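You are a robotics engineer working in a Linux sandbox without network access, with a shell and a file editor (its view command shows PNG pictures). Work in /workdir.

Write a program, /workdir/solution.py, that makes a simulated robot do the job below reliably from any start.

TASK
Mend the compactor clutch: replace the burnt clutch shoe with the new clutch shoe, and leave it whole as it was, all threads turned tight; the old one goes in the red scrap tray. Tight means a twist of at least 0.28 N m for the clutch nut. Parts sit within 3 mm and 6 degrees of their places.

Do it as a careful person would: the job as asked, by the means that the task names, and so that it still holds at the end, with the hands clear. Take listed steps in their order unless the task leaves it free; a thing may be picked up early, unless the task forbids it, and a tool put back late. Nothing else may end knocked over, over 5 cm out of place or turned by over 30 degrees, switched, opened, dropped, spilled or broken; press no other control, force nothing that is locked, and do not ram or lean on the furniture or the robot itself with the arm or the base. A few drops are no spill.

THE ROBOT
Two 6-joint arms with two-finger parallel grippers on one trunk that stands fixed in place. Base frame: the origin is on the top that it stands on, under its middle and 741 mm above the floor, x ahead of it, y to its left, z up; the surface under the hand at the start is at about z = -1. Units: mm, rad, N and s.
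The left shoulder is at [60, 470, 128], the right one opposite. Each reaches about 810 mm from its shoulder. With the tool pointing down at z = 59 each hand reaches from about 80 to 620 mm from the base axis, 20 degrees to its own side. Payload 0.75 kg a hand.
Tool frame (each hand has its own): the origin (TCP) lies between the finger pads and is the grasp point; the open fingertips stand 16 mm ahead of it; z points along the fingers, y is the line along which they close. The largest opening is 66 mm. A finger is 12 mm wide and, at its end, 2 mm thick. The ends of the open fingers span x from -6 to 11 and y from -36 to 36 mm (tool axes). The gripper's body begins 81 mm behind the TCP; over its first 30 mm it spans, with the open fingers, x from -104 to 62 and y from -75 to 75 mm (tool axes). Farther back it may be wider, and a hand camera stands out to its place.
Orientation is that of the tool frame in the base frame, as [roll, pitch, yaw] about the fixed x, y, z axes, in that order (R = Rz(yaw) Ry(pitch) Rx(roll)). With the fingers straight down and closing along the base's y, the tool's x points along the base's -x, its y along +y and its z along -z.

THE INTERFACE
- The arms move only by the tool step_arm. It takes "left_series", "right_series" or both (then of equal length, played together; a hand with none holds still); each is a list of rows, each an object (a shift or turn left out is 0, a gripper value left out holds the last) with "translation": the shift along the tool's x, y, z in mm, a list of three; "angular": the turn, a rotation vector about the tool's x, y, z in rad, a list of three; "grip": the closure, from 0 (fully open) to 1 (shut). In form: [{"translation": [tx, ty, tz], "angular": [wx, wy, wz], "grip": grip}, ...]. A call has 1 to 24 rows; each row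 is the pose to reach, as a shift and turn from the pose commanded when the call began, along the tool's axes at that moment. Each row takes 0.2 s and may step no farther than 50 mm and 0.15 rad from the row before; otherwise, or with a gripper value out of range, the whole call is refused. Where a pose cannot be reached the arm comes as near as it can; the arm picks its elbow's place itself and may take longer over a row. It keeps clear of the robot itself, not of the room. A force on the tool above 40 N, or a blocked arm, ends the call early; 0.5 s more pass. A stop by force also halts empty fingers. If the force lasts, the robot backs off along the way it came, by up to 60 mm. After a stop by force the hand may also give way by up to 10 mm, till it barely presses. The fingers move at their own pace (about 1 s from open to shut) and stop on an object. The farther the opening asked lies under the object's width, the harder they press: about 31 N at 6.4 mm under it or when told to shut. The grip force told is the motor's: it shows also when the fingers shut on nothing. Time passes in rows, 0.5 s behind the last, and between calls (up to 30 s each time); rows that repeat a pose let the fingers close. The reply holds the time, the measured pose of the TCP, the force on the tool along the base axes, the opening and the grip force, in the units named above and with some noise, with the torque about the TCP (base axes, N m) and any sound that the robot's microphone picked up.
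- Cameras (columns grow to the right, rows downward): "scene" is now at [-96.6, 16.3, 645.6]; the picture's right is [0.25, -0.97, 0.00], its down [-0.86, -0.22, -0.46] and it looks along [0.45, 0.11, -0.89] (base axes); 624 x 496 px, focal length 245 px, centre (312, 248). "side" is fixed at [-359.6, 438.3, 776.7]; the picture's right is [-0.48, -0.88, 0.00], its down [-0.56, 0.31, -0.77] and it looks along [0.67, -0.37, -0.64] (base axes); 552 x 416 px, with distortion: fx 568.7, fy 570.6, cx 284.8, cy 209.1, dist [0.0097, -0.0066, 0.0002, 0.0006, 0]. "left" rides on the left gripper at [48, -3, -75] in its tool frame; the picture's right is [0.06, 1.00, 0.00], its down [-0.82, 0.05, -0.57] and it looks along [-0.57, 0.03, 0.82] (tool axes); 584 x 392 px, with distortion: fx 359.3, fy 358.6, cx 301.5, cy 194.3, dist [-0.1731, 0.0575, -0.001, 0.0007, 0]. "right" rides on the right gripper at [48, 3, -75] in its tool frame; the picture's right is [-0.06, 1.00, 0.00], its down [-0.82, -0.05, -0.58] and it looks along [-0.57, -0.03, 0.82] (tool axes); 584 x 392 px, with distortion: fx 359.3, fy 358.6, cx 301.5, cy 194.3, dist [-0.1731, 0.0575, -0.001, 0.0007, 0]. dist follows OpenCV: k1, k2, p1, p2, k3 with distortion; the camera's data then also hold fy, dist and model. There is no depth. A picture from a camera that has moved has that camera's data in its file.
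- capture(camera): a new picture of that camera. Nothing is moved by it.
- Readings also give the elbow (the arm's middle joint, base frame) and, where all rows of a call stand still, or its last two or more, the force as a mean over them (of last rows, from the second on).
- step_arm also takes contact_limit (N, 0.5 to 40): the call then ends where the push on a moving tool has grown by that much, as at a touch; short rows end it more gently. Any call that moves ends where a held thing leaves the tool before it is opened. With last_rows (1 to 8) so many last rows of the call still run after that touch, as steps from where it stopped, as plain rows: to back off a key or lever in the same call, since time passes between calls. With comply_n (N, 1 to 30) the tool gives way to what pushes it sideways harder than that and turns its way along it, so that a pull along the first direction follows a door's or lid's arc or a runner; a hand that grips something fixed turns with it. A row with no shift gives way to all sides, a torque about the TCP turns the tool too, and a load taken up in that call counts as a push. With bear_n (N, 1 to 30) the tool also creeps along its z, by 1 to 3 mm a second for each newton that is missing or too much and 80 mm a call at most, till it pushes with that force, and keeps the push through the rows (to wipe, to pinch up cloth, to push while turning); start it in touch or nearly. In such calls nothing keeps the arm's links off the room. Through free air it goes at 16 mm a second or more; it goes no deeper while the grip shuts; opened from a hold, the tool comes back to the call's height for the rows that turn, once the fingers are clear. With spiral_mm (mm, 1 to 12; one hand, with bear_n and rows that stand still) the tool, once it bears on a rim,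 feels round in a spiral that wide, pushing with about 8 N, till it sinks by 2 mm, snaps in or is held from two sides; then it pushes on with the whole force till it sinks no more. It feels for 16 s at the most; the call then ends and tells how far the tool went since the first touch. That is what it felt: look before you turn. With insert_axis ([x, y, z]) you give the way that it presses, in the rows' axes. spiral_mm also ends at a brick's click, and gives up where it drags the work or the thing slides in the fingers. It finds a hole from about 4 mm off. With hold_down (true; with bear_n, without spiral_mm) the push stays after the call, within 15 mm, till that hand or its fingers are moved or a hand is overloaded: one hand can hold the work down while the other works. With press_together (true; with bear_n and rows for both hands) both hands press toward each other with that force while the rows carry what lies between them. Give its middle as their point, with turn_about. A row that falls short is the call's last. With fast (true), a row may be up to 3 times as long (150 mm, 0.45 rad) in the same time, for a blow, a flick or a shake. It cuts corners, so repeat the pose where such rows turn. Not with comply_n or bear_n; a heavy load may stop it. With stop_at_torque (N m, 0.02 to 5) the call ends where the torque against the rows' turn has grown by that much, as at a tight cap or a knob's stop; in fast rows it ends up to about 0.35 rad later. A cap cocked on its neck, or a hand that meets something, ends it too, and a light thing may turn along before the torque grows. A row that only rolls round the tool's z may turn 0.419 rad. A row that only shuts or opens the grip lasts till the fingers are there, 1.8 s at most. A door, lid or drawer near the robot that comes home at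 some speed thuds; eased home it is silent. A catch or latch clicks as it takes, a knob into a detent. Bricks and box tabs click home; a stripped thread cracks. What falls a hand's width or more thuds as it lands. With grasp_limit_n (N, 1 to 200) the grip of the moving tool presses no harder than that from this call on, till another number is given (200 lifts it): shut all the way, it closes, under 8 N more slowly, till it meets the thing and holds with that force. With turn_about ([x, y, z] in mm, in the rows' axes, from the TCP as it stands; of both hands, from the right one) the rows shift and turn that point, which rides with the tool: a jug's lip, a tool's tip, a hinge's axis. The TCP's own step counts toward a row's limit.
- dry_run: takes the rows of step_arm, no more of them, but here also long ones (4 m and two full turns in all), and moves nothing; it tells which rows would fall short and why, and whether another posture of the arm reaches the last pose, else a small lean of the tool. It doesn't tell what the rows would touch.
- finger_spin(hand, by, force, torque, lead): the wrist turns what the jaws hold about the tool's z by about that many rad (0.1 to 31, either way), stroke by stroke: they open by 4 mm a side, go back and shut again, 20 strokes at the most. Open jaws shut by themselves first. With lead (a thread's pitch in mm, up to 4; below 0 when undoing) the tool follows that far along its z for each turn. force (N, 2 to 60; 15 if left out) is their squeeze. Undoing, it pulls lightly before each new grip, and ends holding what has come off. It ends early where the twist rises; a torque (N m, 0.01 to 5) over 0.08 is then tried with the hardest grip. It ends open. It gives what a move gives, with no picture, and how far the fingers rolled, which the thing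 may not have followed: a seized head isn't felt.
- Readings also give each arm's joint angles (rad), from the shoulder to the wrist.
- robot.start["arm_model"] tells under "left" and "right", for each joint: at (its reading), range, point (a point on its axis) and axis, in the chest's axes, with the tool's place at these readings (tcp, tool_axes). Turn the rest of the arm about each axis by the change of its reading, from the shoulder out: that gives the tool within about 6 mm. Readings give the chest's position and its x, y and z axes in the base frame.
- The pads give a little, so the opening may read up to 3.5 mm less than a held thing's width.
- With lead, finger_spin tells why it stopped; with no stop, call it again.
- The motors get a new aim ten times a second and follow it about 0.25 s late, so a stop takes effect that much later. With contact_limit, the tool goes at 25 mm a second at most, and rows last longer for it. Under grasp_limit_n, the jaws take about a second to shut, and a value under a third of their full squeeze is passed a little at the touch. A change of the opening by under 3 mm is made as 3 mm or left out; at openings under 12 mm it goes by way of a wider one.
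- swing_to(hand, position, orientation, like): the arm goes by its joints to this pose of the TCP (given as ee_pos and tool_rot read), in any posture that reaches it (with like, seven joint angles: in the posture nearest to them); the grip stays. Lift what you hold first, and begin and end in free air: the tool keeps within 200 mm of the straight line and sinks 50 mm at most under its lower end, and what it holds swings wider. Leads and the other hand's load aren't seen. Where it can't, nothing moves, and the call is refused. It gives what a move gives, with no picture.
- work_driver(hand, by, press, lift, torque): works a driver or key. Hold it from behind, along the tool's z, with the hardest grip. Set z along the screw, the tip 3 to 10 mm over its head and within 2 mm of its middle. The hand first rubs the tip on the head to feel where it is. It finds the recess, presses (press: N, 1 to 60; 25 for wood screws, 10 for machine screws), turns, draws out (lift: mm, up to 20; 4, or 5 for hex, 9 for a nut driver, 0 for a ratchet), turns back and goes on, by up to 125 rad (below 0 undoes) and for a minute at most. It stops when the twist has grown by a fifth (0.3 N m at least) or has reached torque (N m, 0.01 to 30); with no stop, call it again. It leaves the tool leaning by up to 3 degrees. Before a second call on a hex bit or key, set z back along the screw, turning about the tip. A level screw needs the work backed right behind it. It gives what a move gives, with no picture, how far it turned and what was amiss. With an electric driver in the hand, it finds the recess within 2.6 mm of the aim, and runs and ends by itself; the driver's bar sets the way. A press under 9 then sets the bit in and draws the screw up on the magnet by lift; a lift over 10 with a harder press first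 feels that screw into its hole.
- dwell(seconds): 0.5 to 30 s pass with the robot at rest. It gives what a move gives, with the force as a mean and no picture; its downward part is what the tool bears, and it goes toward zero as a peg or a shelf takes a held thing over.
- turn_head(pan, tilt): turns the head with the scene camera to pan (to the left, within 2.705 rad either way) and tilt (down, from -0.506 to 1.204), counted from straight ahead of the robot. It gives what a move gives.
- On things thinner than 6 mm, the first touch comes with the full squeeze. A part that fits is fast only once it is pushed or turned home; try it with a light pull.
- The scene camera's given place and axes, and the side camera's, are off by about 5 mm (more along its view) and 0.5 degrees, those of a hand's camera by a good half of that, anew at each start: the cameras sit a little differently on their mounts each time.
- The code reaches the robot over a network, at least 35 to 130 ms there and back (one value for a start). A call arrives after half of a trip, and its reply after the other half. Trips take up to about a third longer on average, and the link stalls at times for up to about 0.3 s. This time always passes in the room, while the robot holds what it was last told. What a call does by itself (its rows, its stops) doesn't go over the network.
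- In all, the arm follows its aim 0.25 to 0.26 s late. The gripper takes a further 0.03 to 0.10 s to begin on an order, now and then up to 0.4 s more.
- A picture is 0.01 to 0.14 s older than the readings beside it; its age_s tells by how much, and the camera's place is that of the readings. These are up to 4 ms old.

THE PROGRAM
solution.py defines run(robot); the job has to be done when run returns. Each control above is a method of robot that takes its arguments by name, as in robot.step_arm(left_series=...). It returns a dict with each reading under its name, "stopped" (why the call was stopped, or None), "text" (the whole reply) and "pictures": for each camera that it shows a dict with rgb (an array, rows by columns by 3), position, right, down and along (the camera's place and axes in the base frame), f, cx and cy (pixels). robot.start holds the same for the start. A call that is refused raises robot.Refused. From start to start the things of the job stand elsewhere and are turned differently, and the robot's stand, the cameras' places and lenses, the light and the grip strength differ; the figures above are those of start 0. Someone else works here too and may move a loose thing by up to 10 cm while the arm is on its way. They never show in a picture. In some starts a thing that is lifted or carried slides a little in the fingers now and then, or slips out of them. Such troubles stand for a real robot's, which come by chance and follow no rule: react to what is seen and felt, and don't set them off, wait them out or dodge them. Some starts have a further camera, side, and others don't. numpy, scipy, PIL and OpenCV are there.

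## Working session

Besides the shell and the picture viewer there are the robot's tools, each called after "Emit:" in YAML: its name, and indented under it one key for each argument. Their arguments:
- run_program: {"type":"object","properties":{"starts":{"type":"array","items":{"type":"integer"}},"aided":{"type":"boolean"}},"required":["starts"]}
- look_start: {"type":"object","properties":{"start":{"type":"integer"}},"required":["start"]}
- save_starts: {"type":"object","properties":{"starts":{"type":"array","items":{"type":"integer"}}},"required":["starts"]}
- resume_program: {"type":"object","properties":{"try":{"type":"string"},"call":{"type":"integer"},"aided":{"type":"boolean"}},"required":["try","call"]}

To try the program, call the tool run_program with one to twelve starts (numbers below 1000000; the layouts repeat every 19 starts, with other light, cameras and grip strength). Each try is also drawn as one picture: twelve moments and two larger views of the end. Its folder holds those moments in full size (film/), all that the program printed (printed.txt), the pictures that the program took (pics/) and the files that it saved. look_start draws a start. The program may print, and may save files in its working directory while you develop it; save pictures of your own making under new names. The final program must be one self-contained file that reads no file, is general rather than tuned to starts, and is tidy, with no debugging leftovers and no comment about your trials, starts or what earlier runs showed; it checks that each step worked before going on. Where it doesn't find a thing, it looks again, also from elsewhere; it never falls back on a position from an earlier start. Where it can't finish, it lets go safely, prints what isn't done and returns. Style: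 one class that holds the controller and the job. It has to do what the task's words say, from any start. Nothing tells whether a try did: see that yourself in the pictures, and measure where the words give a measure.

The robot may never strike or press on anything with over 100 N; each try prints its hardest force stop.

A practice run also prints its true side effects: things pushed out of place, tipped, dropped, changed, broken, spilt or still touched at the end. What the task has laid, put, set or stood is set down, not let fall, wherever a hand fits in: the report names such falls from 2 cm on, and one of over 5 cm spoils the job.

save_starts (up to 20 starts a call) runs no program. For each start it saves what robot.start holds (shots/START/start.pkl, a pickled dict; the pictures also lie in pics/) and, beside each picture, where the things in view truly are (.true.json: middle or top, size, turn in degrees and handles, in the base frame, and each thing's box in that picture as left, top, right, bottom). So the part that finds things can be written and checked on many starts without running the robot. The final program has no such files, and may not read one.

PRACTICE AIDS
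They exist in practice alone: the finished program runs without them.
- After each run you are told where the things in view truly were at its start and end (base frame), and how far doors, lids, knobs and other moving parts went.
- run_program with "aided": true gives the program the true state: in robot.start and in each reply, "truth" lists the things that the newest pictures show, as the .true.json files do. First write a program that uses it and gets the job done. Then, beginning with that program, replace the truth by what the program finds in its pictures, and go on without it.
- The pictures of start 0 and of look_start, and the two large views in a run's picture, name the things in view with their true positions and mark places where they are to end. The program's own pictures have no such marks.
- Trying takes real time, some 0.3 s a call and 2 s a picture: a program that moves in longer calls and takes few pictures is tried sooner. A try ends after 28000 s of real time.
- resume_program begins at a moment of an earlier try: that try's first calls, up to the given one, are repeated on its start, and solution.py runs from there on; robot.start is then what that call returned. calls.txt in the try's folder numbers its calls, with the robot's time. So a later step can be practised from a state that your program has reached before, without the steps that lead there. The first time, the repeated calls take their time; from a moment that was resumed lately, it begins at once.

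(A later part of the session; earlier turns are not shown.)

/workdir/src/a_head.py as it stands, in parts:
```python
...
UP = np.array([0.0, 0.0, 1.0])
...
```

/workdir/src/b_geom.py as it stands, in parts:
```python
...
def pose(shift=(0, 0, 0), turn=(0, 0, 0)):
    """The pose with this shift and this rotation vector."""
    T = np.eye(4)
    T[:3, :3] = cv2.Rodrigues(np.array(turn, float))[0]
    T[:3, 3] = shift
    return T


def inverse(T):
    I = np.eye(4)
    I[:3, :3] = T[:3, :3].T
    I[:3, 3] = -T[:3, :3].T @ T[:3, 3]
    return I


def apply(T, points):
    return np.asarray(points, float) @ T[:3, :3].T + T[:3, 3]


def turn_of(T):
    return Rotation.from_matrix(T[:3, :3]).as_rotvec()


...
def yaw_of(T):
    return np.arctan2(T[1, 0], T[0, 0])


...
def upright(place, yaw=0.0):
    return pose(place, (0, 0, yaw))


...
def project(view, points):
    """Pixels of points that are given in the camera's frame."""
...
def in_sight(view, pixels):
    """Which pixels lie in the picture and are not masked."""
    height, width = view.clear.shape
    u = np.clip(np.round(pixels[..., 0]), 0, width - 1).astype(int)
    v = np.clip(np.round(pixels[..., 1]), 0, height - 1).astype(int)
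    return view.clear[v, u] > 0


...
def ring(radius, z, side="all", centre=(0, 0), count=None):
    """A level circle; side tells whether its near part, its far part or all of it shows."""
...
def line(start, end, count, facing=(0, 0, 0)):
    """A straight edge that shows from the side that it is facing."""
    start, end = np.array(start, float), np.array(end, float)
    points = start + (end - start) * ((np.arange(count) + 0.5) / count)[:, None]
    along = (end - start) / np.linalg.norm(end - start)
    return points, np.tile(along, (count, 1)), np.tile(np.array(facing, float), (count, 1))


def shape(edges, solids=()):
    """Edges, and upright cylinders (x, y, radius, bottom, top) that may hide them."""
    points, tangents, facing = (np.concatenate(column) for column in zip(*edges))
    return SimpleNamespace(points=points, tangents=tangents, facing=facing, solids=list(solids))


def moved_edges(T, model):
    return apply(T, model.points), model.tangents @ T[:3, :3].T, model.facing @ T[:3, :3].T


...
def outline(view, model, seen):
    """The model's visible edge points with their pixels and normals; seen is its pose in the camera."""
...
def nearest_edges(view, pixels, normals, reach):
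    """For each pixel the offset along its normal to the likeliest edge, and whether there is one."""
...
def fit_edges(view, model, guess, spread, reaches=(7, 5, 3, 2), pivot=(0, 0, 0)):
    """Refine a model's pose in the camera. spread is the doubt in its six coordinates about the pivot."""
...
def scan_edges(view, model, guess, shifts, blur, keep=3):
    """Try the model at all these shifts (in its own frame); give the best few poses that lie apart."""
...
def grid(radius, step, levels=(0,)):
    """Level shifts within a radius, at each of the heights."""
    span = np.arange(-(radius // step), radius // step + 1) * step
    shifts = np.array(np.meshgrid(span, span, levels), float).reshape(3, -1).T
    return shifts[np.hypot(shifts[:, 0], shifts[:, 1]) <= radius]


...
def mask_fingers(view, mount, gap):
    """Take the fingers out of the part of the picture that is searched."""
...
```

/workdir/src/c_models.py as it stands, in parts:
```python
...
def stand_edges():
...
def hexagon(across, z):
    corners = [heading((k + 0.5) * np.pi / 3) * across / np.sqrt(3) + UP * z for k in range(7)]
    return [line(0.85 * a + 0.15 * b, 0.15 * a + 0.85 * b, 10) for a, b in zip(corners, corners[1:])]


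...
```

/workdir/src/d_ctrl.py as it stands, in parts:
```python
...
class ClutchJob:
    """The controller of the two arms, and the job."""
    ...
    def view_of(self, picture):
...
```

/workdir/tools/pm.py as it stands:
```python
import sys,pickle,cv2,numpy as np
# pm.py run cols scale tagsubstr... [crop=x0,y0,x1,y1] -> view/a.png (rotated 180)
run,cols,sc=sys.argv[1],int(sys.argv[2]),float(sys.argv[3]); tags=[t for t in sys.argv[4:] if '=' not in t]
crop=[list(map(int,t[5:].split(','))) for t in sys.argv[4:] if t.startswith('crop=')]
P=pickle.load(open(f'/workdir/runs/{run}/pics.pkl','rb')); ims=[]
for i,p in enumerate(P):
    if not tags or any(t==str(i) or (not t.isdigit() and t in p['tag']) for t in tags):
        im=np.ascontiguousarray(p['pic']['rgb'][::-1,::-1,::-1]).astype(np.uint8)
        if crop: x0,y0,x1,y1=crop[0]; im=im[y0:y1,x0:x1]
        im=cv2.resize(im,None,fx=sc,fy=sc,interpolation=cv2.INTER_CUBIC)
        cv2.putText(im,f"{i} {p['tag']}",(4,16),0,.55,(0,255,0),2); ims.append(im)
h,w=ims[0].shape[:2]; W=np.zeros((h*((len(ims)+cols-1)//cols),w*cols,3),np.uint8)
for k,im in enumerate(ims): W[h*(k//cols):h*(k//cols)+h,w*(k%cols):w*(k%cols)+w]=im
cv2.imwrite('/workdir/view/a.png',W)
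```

```bash
cd /workdir && sed -n '/cover at/,$p' runs/017_start1/log.txt | cut -c1-150 ; grep -c LOST runs/017_start1/log.txt; python3 tools/pm.py 017_start1 6 0.8 cover shoes burnt pins new crop=100,60,480,392
```

```text
[197] cover at t=330 rel [ 1.46  2.7  87.2 ] tilt 0.11 F [-0.5, 0.3, 0.6] T [-0.01, 0.02, 0.01] gap 47.5 0.2
[199] shut t=332 rel [ 1.28  2.19 87.18] tilt 0.22 F [-1.7, -2.0, 1.0] T [0.07, -0.07, -0.01] gap 33.4 25.3
[202] lifted t=339 rel [  1.03   0.99 159.85] tilt 1.26 F [-0.2, -0.7, -3.3] T [0.05, -0.01, -0.02] gap 33.4 25.4
[203]    TRUE shoe cover [324.0, -88.0, 138.0] [92.0, 92.0, 16.0] -75.0 1
[212] cover down t=354 rel [ -58.6  -328.67   20.05] tilt 0.26 F [-0.1, 0.0, 1.9] T [0.04, 0.03, 0.06] gap 33.4 25.0
[213] open t=355 rel [ -57.3  -328.69   20.31] tilt 0.66 F [0.0, 0.0, 0.1] T [-0.03, 0.04, 0.01] gap 48.3 0.0
[223]    TRUE shoe cover [267.0, -416.0, -2.0] [92.0, 92.0, 16.0] -116.0 0
[242]    TRUE clutch shoe [335.0, -50.0, 46.0] [23.0, 77.0, 20.0] 75.0 0
[242]    TRUE burnt clutch shoe [288.0, -97.0, 46.0] [23.0, 77.0, 20.0] -165.0 0
[242]    TRUE shoe cover [267.0, -416.0, -2.0] [92.0, 92.0, 16.0] -116.0 0
[242] MARK shoes
[250] down t=428 rel [-41.67  -7.25  88.69] tilt 14.15 F [0.6, 0.5, 0.8] T [0.02, 0.06, 0.0] gap 30.0 0.1
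[250] [-0.16  0.76  0.17]
[251] down t=429 rel [-41.22  -8.3   84.39] tilt 14.13 F [0.7, 0.3, 1.6] T [-0.1, 0.04, -0.03] gap 30.0 0.1
[251] [ 0.29 -0.28  0.87]
[252] down t=430 rel [-42.11  -8.02  78.83] tilt 13.83 F [-0.8, -0.3, 0.8] T [-0.03, -0.02, 0.0] gap 30.0 0.1
[252] [-0.6   0.    0.31]
[253] down t=432 rel [-42.08  -7.86  72.94] tilt 13.91 F [-0.3, -0.2, 2.1] T [-0.03, -0.02, 0.03] gap 30.0 0.0
[253] [-0.57  0.16 -0.58]
[255] shut t=433 rel [-41.88  -7.86  72.84] tilt 13.91 F [-1.2, -0.4, 5.5] T [-0.08, 0.14, -0.04] gap 24.8 24.7
[256]    TRUE burnt clutch shoe [288.0, -97.0, 46.0] [23.0, 77.0, 20.0] -165.0 0
[257] up t=434 rel [-42.57  -7.54  75.09] tilt 13.59 F [1.7, 2.3, -6.5] T [0.01, 0.11, 0.0] gap 23.5 25.1
[258]    TRUE burnt clutch shoe [288.0, -97.0, 47.0] [23.0, 77.0, 20.0] -165.0 5
[259] up t=436 rel [-42.47  -7.77  76.86] tilt 13.44 F [1.1, 4.1, -7.0] T [-0.02, 0.21, -0.01] gap 23.3 24.2
[260]    TRUE burnt clutch shoe [288.0, -97.0, 48.0] [23.0, 77.0, 20.0] -165.0 6
[261] up t=438 rel [-43.07  -9.    88.54] tilt 13.75 F [-0.7, 0.7, -3.0] T [0.04, 0.05, 0.03] gap 22.9 25.1
[262]    TRUE burnt clutch shoe [287.0, -97.0, 56.0] [23.0, 77.0, 20.0] -165.0 7
[263] up t=439 rel [-41.89  -8.36  93.69] tilt 14.06 F [1.0, 0.9, -3.8] T [0.05, -0.01, -0.02] gap 22.9 25.0
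[264]    TRUE burnt clutch shoe [289.0, -96.0, 62.0] [23.0, 77.0, 20.0] -165.0 7
[265] up t=440 rel [-41.4   -8.27  98.52] tilt 14.20 F [0.3, -0.2, -2.6] T [0.05, 0.03, -0.04] gap 22.9 25.3
[266]    TRUE burnt clutch shoe [289.0, -96.0, 66.0] [23.0, 77.0, 20.0] -165.0 7
[267] up t=441 rel [-41.72  -7.95 105.19] tilt 14.00 F [-1.0, 0.5, -3.8] T [0.0, 0.0, 0.01] gap 22.9 25.0
[268]    TRUE burnt clutch shoe [289.0, -95.0, 73.0] [23.0, 77.0, 20.0] -165.0 7
[284]    TRUE burnt clutch shoe [295.0, -194.0, 6.0] [23.0, 77.0, 20.0] -165.0 20
0
```

View /workdir/view/a.png

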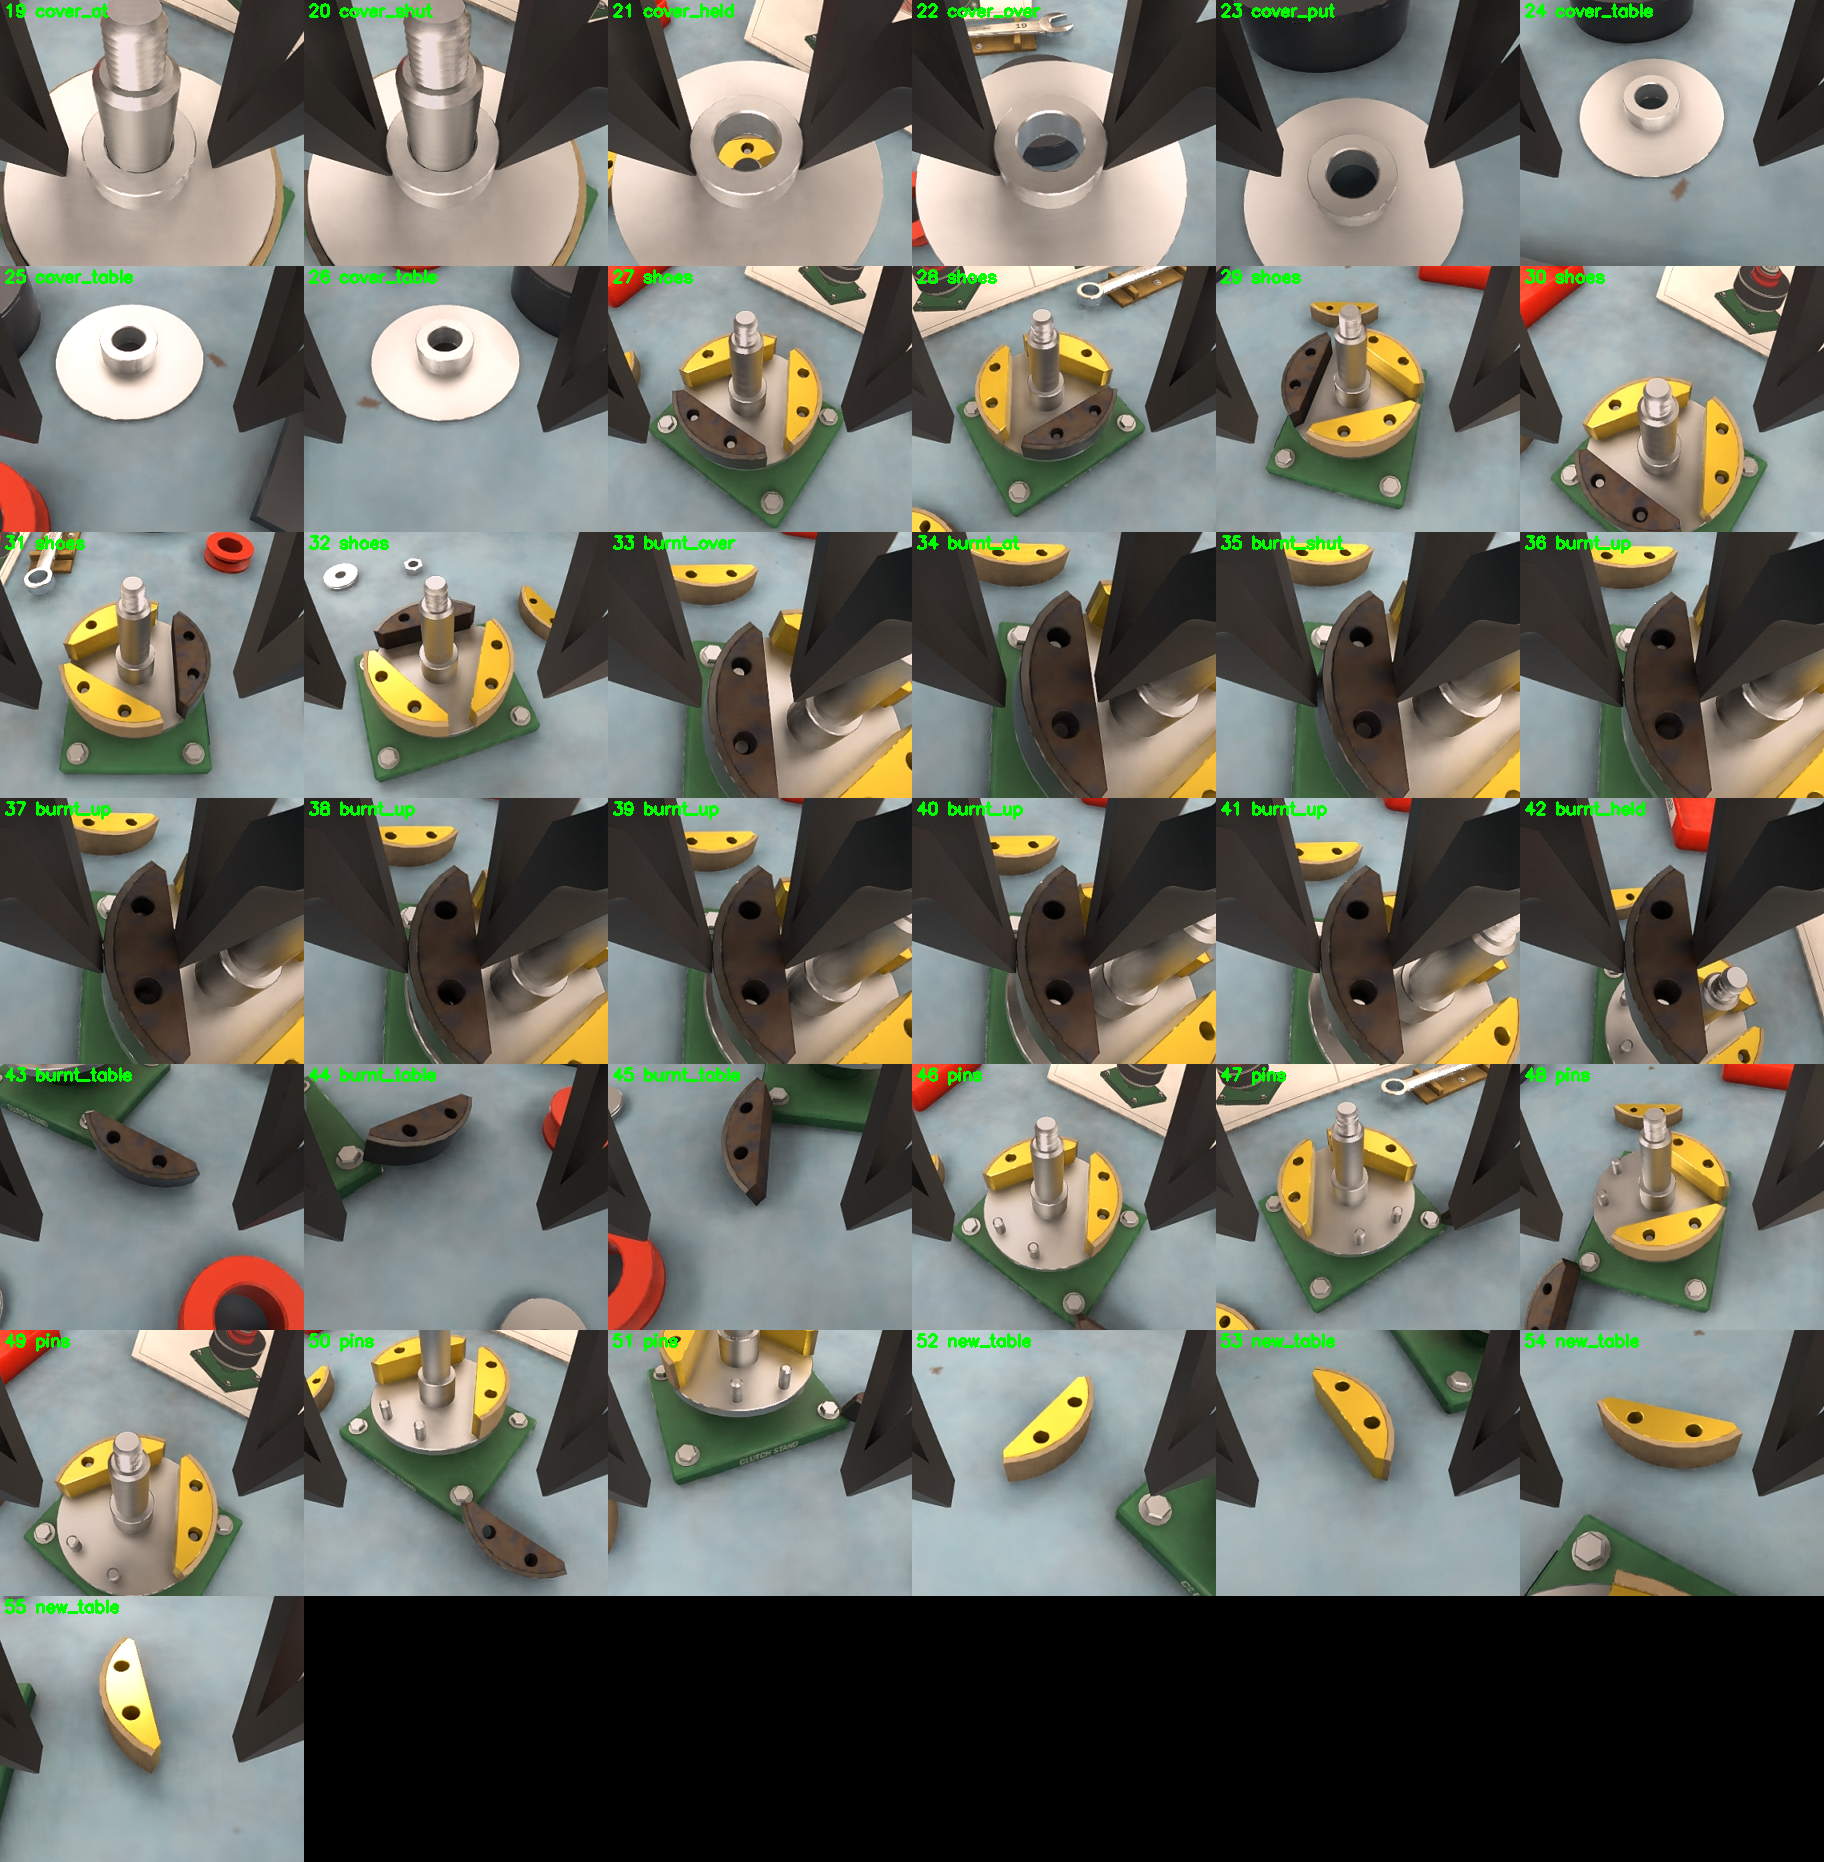

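```bash
cd /workdir
python3 tools/pm.py 017_start1 3 2.4 46 49 50 30 54 55 crop=160,90,420,392
```

```text
(no output)
```

View /workdir/view/a.png

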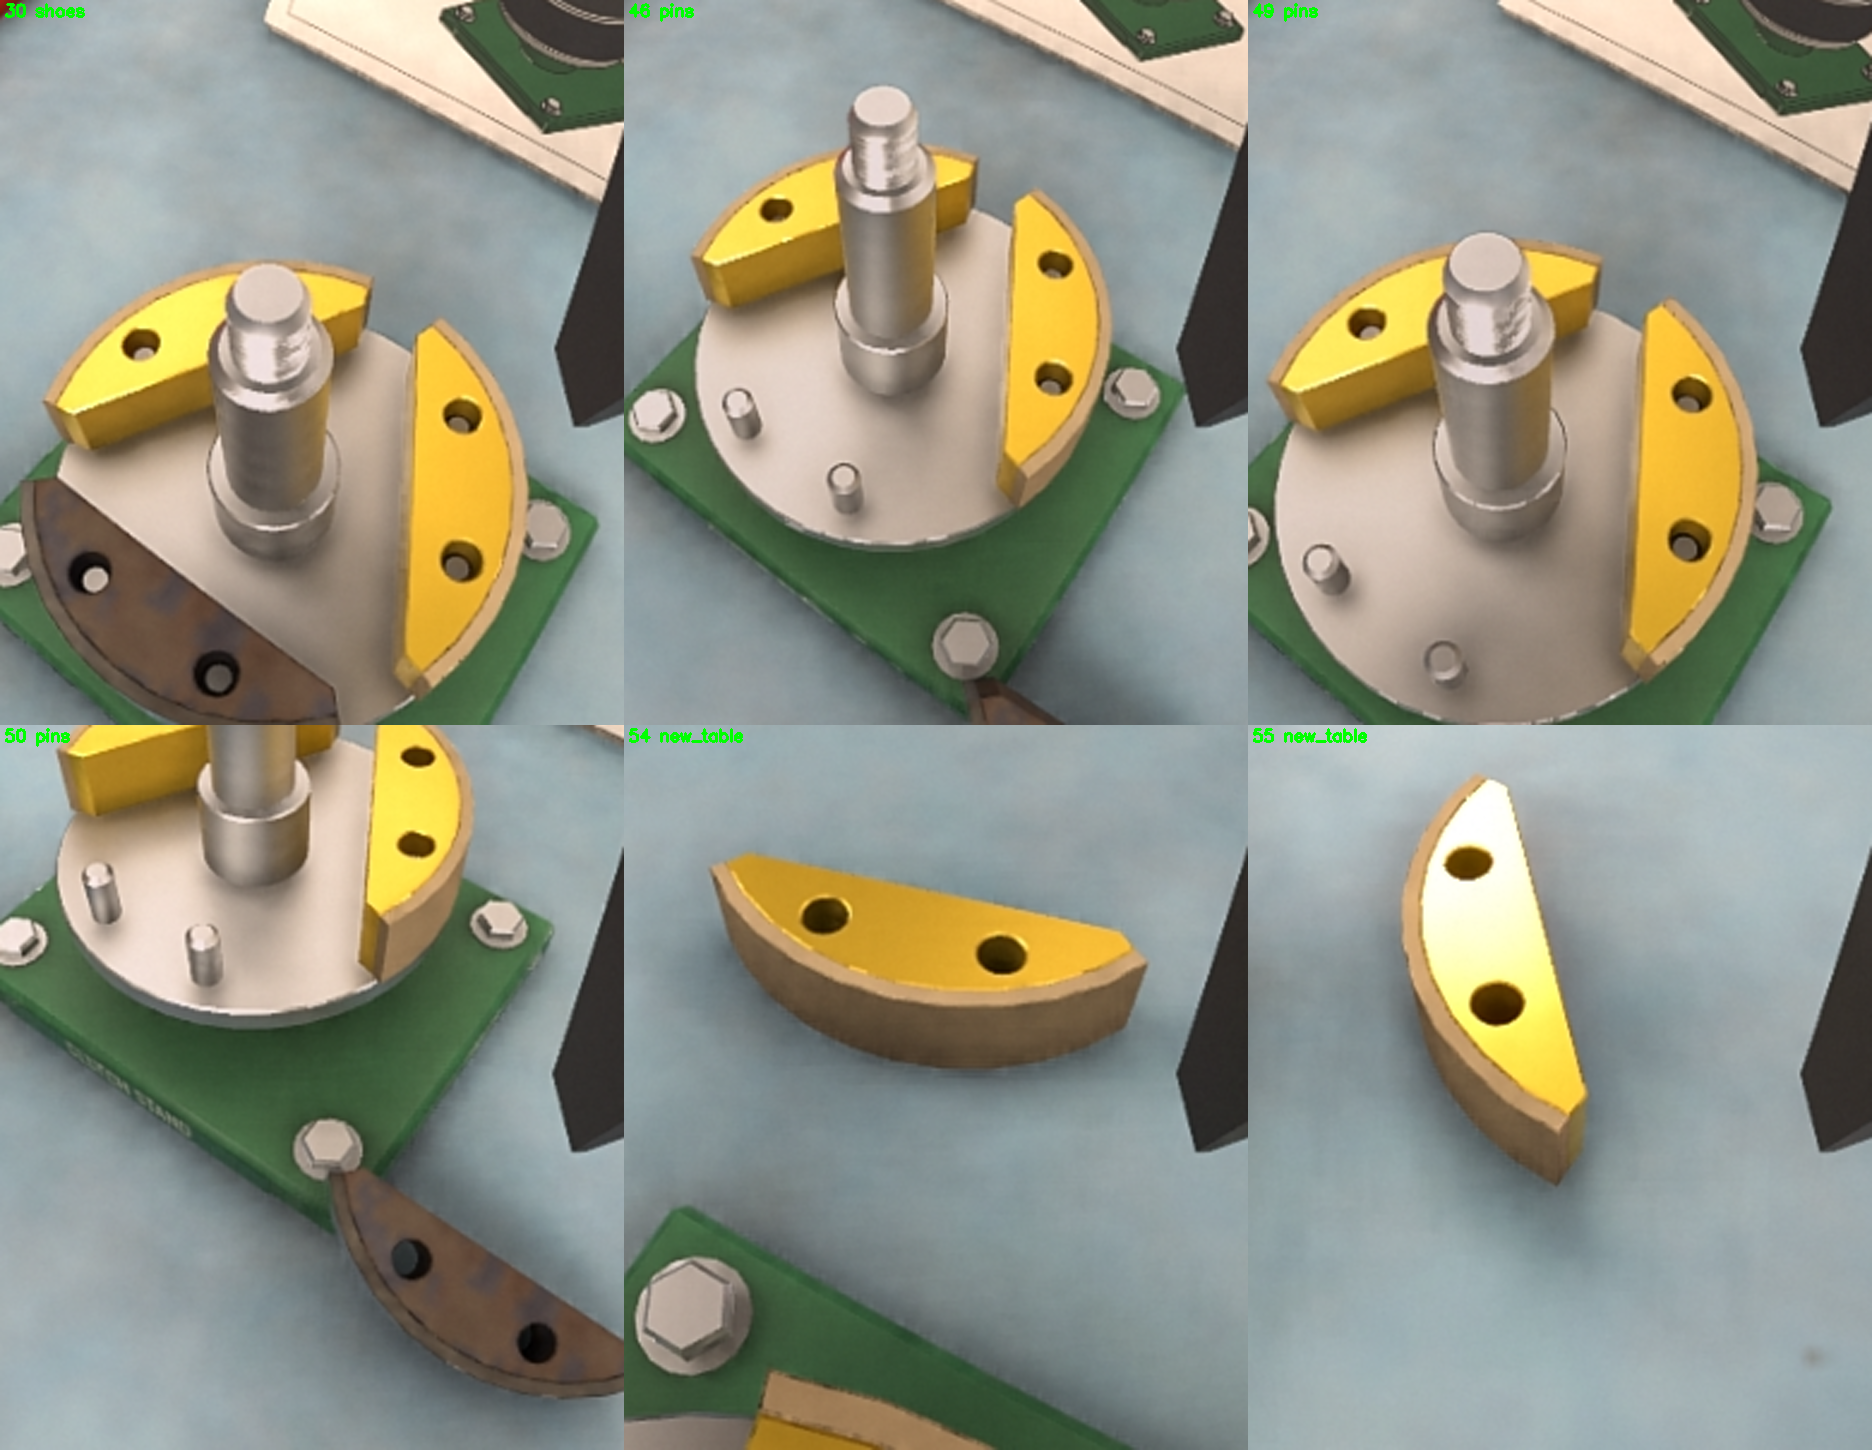

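```bash
cd /workdir && cat > tools/gf.py <<'EOF'
"""parametric geometry fit using the solution's own helpers"""
import pickle,glob
exec(''.join(open(f).read() for f in sorted(glob.glob('/workdir/src/[a-y]_*.py'))))
np.set_printoptions(precision=2,suppress=True,linewidth=170)
def load(run,sel):
    P=pickle.load(open(f'/workdir/runs/{run}/pics.pkl','rb')); out=[]
    for i,p in enumerate(P):
        if i in sel or p['tag'] in sel:
            v=ClutchJob.view_of(None,p['pic']); v.camera=p['camera']; mask_fingers(v,p['mount'],p['gap']); v.p=p; out.append(v)
    return out
def draw(v,model,seen,sc=2.5,pad=25):
    P,uv,n=outline(v,model,seen); uv=uv[in_sight(v,uv)]
    im=cv2.resize(np.ascontiguousarray(v.p['pic']['rgb'][...,::-1]).astype(np.uint8),None,fx=sc,fy=sc,interpolation=cv2.INTER_CUBIC)
    for u in uv: cv2.circle(im,tuple(np.round(((u+.5)*sc-.5)*16).astype(int)),14,(0,255,0),-1,cv2.LINE_AA,4)
    if len(uv):
        lo=np.maximum(uv.min(0)*sc-pad,0).astype(int); hi=(uv.max(0)*sc+pad).astype(int); im=im[lo[1]:hi[1],lo[0]:hi[0]]
    return im[::-1,::-1]
def tile(ims,cols,fn='/workdir/view/a.png'):
    h=max(i.shape[0] for i in ims);w=max(i.shape[1] for i in ims)
    W=np.zeros((h*((len(ims)+cols-1)//cols),w*cols,3),np.uint8)
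    for k,i in enumerate(ims): W[h*(k//cols):h*(k//cols)+i.shape[0],w*(k%cols):w*(k%cols)+i.shape[1]]=i
    cv2.imwrite(fn,W)
def gfit(items,par,fixed=(),spread=(.4,.4,.4,.002,.002,.002),reaches=(6,5,4,3,2,2),sd=2.):
    """items: (view, modelfn, guess seen, spread or None)"""
    names=[k for k in par if k not in fixed]; p0=np.array([par[k] for k in names],float); n=len(names)
    x=np.zeros(n+6*len(items))
    def get(x): return SimpleNamespace(**{**par,**dict(zip(names,p0+x[:n]*sd))})
    def seen(x,i):
        d=x[n+6*i:n+6*i+6]*np.array(items[i][3] or spread); return items[i][2]@pose(d[:3],d[3:])
    for reach in reaches:
        data=[]; p=get(x)
        for i,(v,fn,_,_) in enumerate(items):
            m=fn(p); S=seen(x,i); P,uv,nr=outline(v,m,S)
            idx=np.array([np.flatnonzero((m.points==q).all(1))[0] for q in P]); k=in_sight(v,uv)
            off,f=nearest_edges(v,uv[k],nr[k],reach); data.append((idx[k][f],(uv[k]+nr[k]*off[:,None])[f],nr[k][f]))
        def res(x):
            p=get(x); cache={}
            r=[x*.5]
            for i,(v,fn,_,_) in enumerate(items):
                if fn not in cache: cache[fn]=fn(p)
                idx,t,nr=data[i]; r.append(((project(v,apply(seen(x,i),cache[fn].points[idx]))-t)*nr).sum(1))
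            return np.concatenate(r)
        r=least_squares(res,x,loss='cauchy',f_scale=max(.5,reach/5),max_nfev=6); x=r.x
    print('median px',np.median(np.abs(r.fun)).round(2),{k:round(float(v),2) for k,v in vars(get(x)).items()})
    return get(x),[seen(x,i) for i in range(len(items))]
def R(r,z,side='all',centre=(0,0),count=60): return ring(r,z,side,centre,count)
def arc(radius,z,half,count,centre=(0,0),facing=0):
    angle=((np.arange(count)+.5)/count*2-1)*half; out=np.c_[np.cos(angle),np.sin(angle),np.zeros(count)]
    return out*radius+[*centre,z],np.cross(UP,out),out*facing
EOF
cat > tools/g1.py <<'EOF'
exec(open('/workdir/tools/gf.py').read())
def shoe(p,bottom=True):
    h=np.radians(p.half); e=[arc(p.ro,p.h,h,50),arc(p.rl,p.h,h,40),line((p.xc,-p.xc*np.tan(h),p.h),(p.xc,p.xc*np.tan(h),p.h),40)]
    if bottom: e+=[arc(p.ro,0,h,40,facing=1),line((p.xc,-p.xc*np.tan(h),0),(p.xc,p.xc*np.tan(h),0),30,(-1,0,0))]
    for s in (1,-1):
        e+=[R(p.rh,p.h,centre=(p.xh,s*p.yh),count=24),line((p.xc,s*p.xc*np.tan(h),p.h),(p.ro*np.cos(h),s*p.ro*np.sin(h),p.h),6)]
    return shape(e)
def hub(p):
    e=stand_edges(); m=shoe(p,False); sol=[(0,0,9,46,108),(0,0,6,108,128),(0,0,48,40,46),(0,0,11,46,67)]
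    for k in (1,2):
        T=upright((0,0,p.zs),-np.pi/2+k*2*np.pi/3); e.append(moved_edges(T,m))
        sol+=[(*apply(T,[38-abs(y)*.25,y,0])[:2],11-abs(y)*.25,46,66) for y in range(-32,33,4)]
    e+=[R(p.rp,p.zp),R(p.rtop,p.ztop,count=24),R(p.rcol,p.zcol,count=30),R(p.rsh,p.zsh,'near',count=40)]
    for s in(1,-1): e.append(R(p.rpin,p.zpin,'far',centre=(s*p.ypin,-p.xpin),count=24)); e.append(R(p.rpin0,p.zp,'near',centre=(s*p.ypin,-p.xpin),count=24))
    return shape(e,sol)
par=dict(ro=50,rl=47,h=20,half=50,xc=27,rh=4,xh=38,yh=15,zs=46,rp=48,zp=46,rtop=4.5,ztop=128,rcol=11,zcol=67,rsh=9,zsh=106,rpin=2.6,rpin0=3,zpin=61,xpin=38,ypin=15)
items=[]
for v in load('017_start1',[52,53,54,55]):
    C=v.p['clutch']; T=upright(np.array([252,15,-10])+C[:3,3]-[325,-87,-10],np.radians(-62)+yaw_of(C)+np.radians(75))@pose((-38.3,0,0))
    f=fit_edges(v,shoe(SimpleNamespace(**par)),inverse(v.camera)@T,[3,3,.5,.003,.003,.05],(9,7,5,3)); items.append((v,shoe,f.seen,(1,1,.4,.003,.003,.02)))
for v in load('017_start1',[46,47,48,49,50]): items.append((v,hub,inverse(v.camera)@v.p['clutch'],None))
p,S=gfit(items,par)
for it,s in zip(items,S): T=inverse(it[0].p['clutch'])@it[0].camera@s; print(T[:3,3],np.degrees(turn_of(T)))
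tile([draw(it[0],it[1](p),s) for it,s in list(zip(items,S))[2:8]],3)
EOF
python3 tools/g1.py
```

```text
median px 0.18 {'ro': 49.86, 'rl': 46.58, 'h': 19.97, 'half': 50.06, 'xc': 27.18, 'rh': 3.93, 'xh': 37.05, 'yh': 15.01, 'zs': 46.07, 'rp': 48.78, 'zp': 45.64, 'rtop': 4.67, 'ztop': 128.91, 'rcol': 12.37, 'zcol': 67.72, 'rsh': 9.58, 'zsh': 104.68, 'rpin': 2.84, 'rpin0': 3.0, 'zpin': 59.98, 'xpin': 37.76, 'ypin': 15.05}
[-154.76  -53.04    1.04] [ 0.1   0.29 12.84]
[-154.71  -53.07    0.55] [ 0.07  0.01 12.92]
[-155.1   -53.42    0.82] [-0.15  0.54 13.07]
[-154.83  -53.22    0.09] [-0.15 -0.1  12.86]
[ 0.05  0.03 -0.2 ] [-0.02 -0.05 -0.04]
[-0.2   0.08  0.26] [ 0.01 -0.01 -0.02]
[-0.24  0.05 -0.01] [-0.04  0.09  0.06]
[0.14 0.38 0.14] [ 0.06 -0.01 -0.02]
[ 0.38 -0.56  0.21] [-0.06 -0.04 -0.  ]
```

View /workdir/view/a.png

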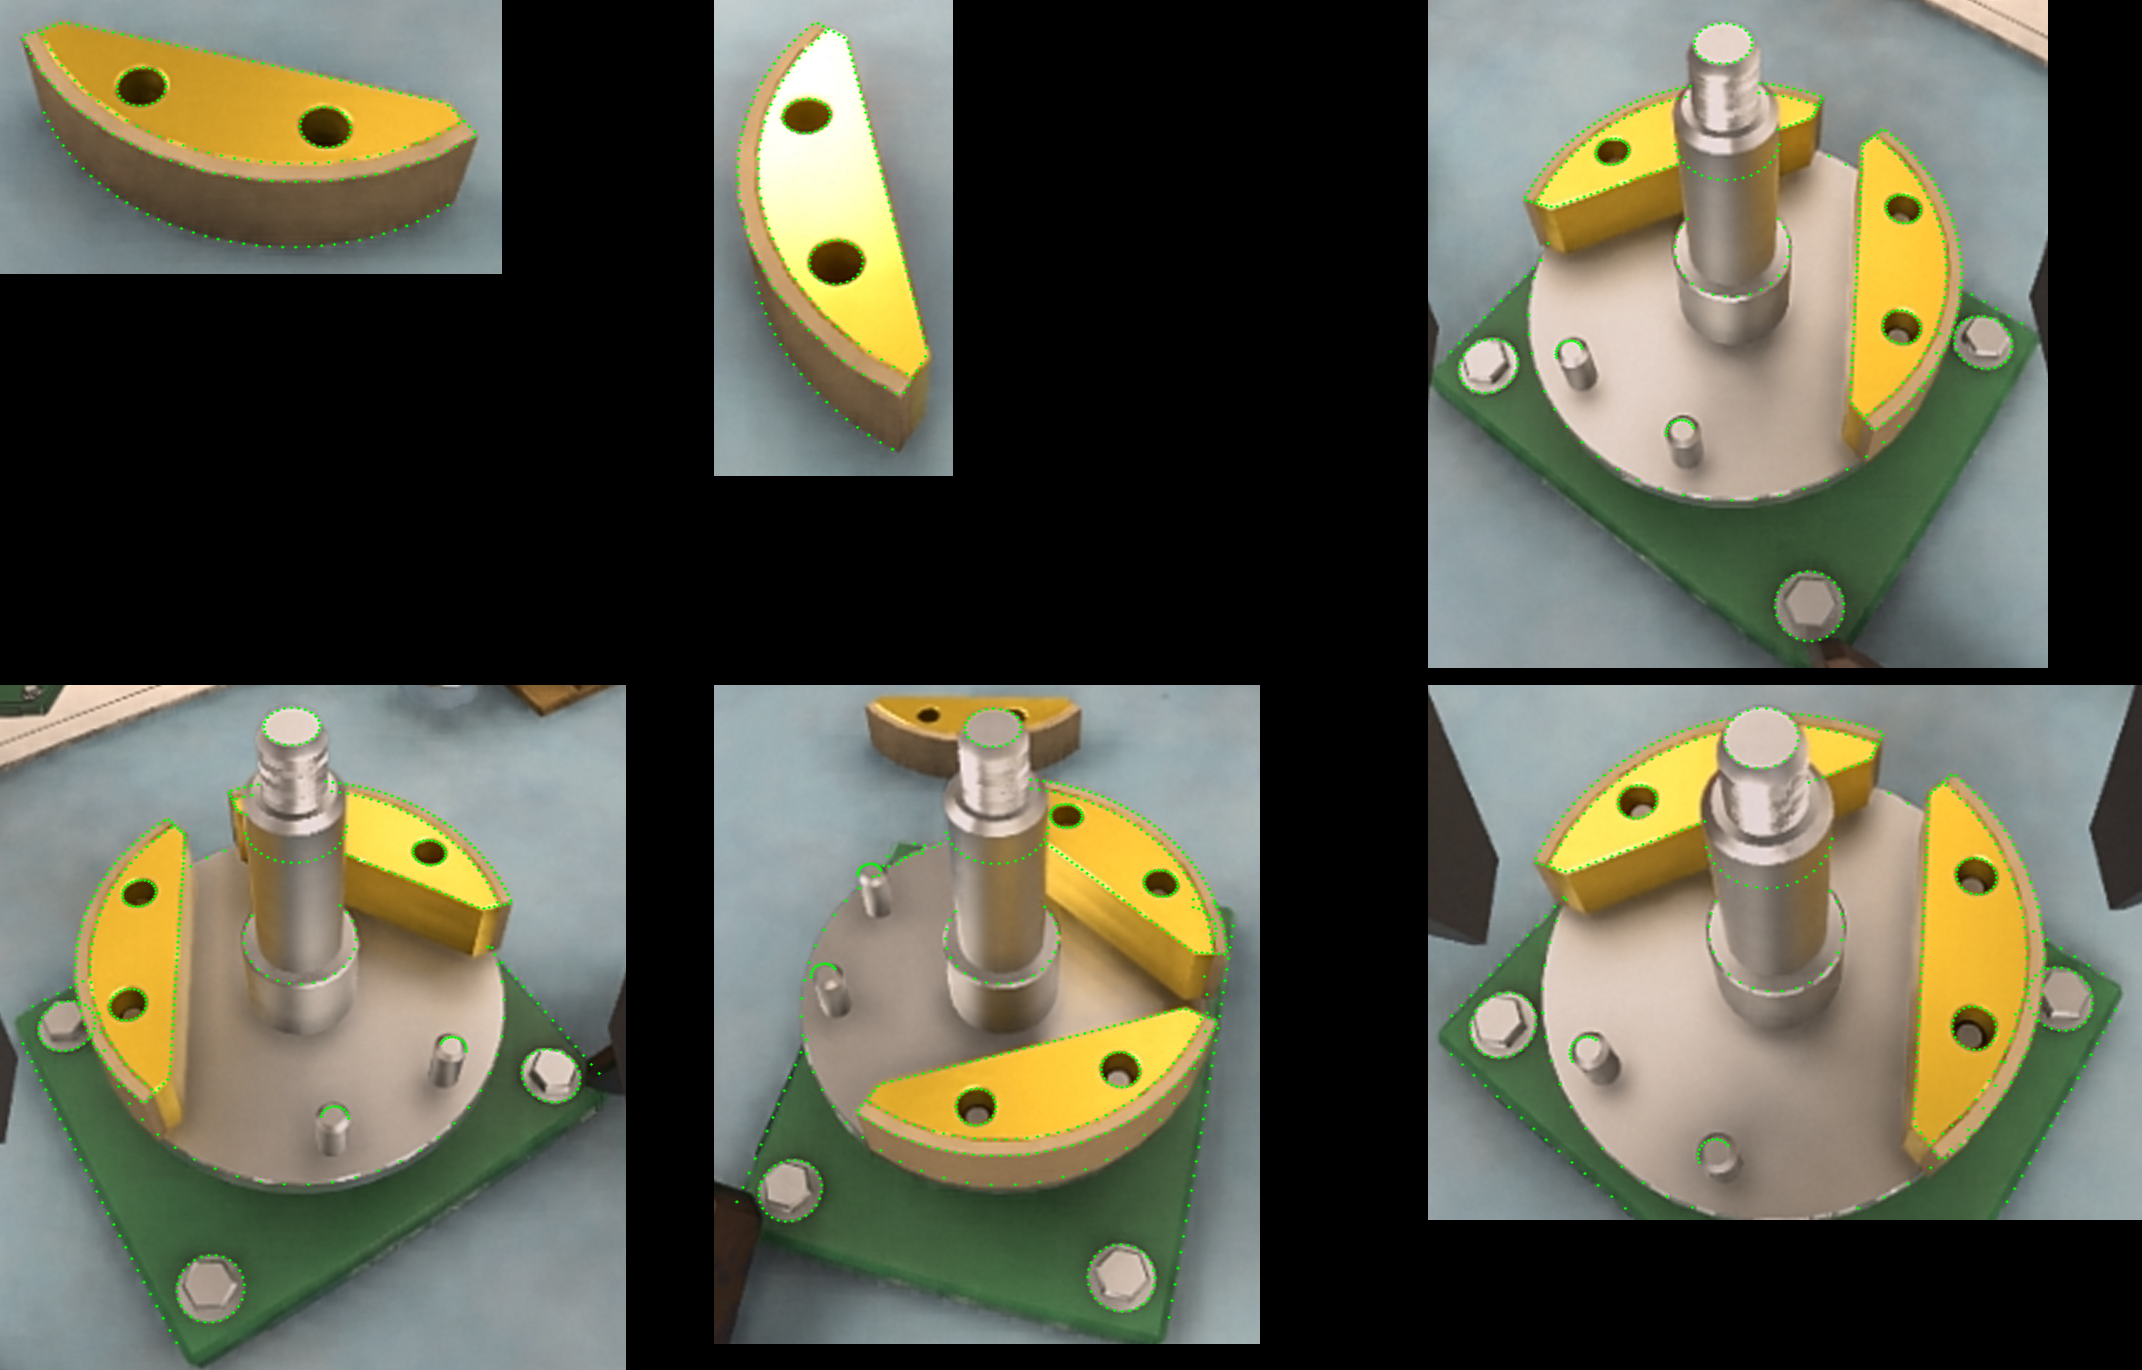

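```bash
cd /workdir
cat > tools/g2.py <<'EOF'
exec(open('/workdir/tools/gf.py').read())
import sys
def cen(v,name,dz):
    C=v.p['clutch']; c=np.array(v.p['truth'][name]['centre'],float)
    return inverse(v.camera)@upright(c+C[:3,3]-[325,-87,-10]-UP*dz,np.radians(v.p['truth'][name]['yaw']+75)+yaw_of(C))
def do(name,fn,par,dz,views,fixed=()):
    items=[]
    for v in views:
        m=fn(SimpleNamespace(**par)); g=cen(v,name,dz)
        f=max([fit_edges(v,m,s,[3,3,1,.01,.01,.05],(7,5,3)) for s in scan_edges(v,m,g,grid(7,.5),2.)],key=lambda f:f.count)
        items.append((v,fn,f.seen,(1,1,.5,.006,.006,.02)))
    print(name); p,S=gfit(items,par,fixed,reaches=(4,3,3,2,2))
    for it,s in zip(items,S): T=inverse(it[0].p['clutch'])@it[0].camera@s; print('  ',it[0].p['tag'],T[:3,3],np.degrees(turn_of(T))[:2])
    return [draw(it[0],it[1](p),s,2) for it,s in zip(items,S)]
ims=[]
def nut(p): return shape(hexagon(p.af,p.h)+[R(p.rb,p.h,count=30),R(p.rb2,0,'far',count=30)],[])
ims+=do('clutch nut',lambda p:shape(hexagon(p.af,p.h)+[R(p.rb,p.h,count=30)]),dict(af=19,h=9.6,rb=6.2),4.8,load('014_start1',[0,1,2,3]),('h',))[:3]
ims+=do('cup washer',lambda p:shape([R(p.r,p.h),R(p.rb,p.h,count=30),R(p.r0,0,'near')],[(0,0,19.8,0,8)]),dict(r=19.8,h=8,rb=6.7,r0=20),4,load('014_start1',[11,12,13,14,15]),('h',))[:3]
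ims+=do('belt sheave',lambda p:shape([R(p.r,p.h),R(p.rb,p.h,count=40),R(p.rb2,p.h-p.ch,'far',count=40),R(p.r0,0,'near')],[(0,0,29,19,22)]),dict(r=29,h=22,rb=16.5,rb2=15.5,ch=1,r0=29),11,load('014_start1',[22,23,24,25,26]),('h',))[:3]
ims+=do('clutch drum',lambda p:shape([R(p.r,p.h),R(p.r0,p.z0,'near'),R(p.rh,p.hh,count=40),R(p.rb,p.hh,count=40),R(p.rh0,p.h,'near',count=40)],[(0,0,15,37,60),(0,0,54.5,0,37)]),dict(r=54.5,h=37,r0=54.5,z0=0,rh=14.6,hh=60,rb=10.5,rh0=15),30,load('016_start1',[17,18,19,20,21]),('hh',))[:3]
ims+=do('shoe cover',lambda p:shape([R(p.r,p.h),R(p.rh,p.hh,count=40),R(p.rb,p.hh,count=40),R(p.rh0,p.h,'near',count=40)],[(0,0,17,2,16)]),dict(r=46,h=1.5,rh=17,hh=16,rb=10.5,rh0=17),8,load('017_start1',[22,23,24,25,26]),('hh',))[:3]
tile(ims,3)
EOF
python3 tools/g2.py
```

```text
clutch nut
median px 0.08 {'af': 19.11, 'h': 9.6, 'rb': 6.24}
   nut_over [ -14.01 -163.51  166.18] [ 0.01 -0.12]
   nut_put [ -15.14 -162.7     1.64] [-0.04 -0.  ]
   nut_table [ -15.09 -162.64    1.7 ] [ 0.41 -0.01]
   nut_table [ -15.64 -162.15    1.2 ] [ 0.09 -0.18]
cup washer
median px 0.18 {'r': 19.87, 'h': 8.0, 'rb': 6.51, 'r0': 19.79}
   washer_over [  67.69 -175.29  163.  ] [1.55 0.  ]
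   washer_put [  66.91 -176.24    0.39] [0.46 0.82]
   washer_table [  66.93 -176.07    0.43] [0.11 0.47]
   washer_table [  66.88 -175.41    0.24] [ 0.51 -0.18]
   washer_table [  66.95 -176.95    0.4 ] [0.   0.77]
belt sheave
median px 0.19 {'r': 29.08, 'h': 22.0, 'rb': 16.67, 'rb2': 15.5, 'ch': 1.0, 'r0': 28.86}
   sheave_over [ 185.49 -115.82  154.51] [0.85 0.96]
   sheave_put [ 187.41 -114.53   -0.07] [-0.6  -0.31]
   sheave_table [ 187.27 -114.11   -0.42] [-0.69 -0.25]
   sheave_table [ 187.66 -113.56    0.03] [-0.69  0.53]
   sheave_table [ 186.27 -114.62   -0.5 ] [-0.02  0.1 ]
clutch drum
median px 0.17 {'r': 54.29, 'h': 37.59, 'r0': 54.15, 'z0': 0.49, 'rh': 15.0, 'hh': 60.0, 'rb': 9.85, 'rh0': 14.83}
   drum_over [290.94 -26.29 140.35] [-0.79  0.58]
   drum_put [293.14 -23.92  -1.03] [-0.41 -0.16]
   drum_table [293.42 -23.82  -1.17] [-0.43 -0.21]
   drum_table [292.72 -23.04  -0.32] [-0.43  0.25]
   drum_table [293.37 -23.47  -0.61] [-0.15 -0.31]
shoe cover
median px 0.2 {'r': 45.8, 'h': 2.59, 'rh': 16.47, 'hh': 16.0, 'rb': 9.82, 'rh0': 16.8}
   cover_over [ 301.83 -146.27  150.49] [0.85 1.25]
   cover_put [ 302.41 -144.4    -0.11] [0.09 0.04]
   cover_table [ 302.71 -143.87   -0.4 ] [0.1  0.02]
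   cover_table [ 302.89 -143.64    0.03] [-0.04 -0.34]
   cover_table [ 301.54 -144.26   -0.31] [-0.13  0.41]
```

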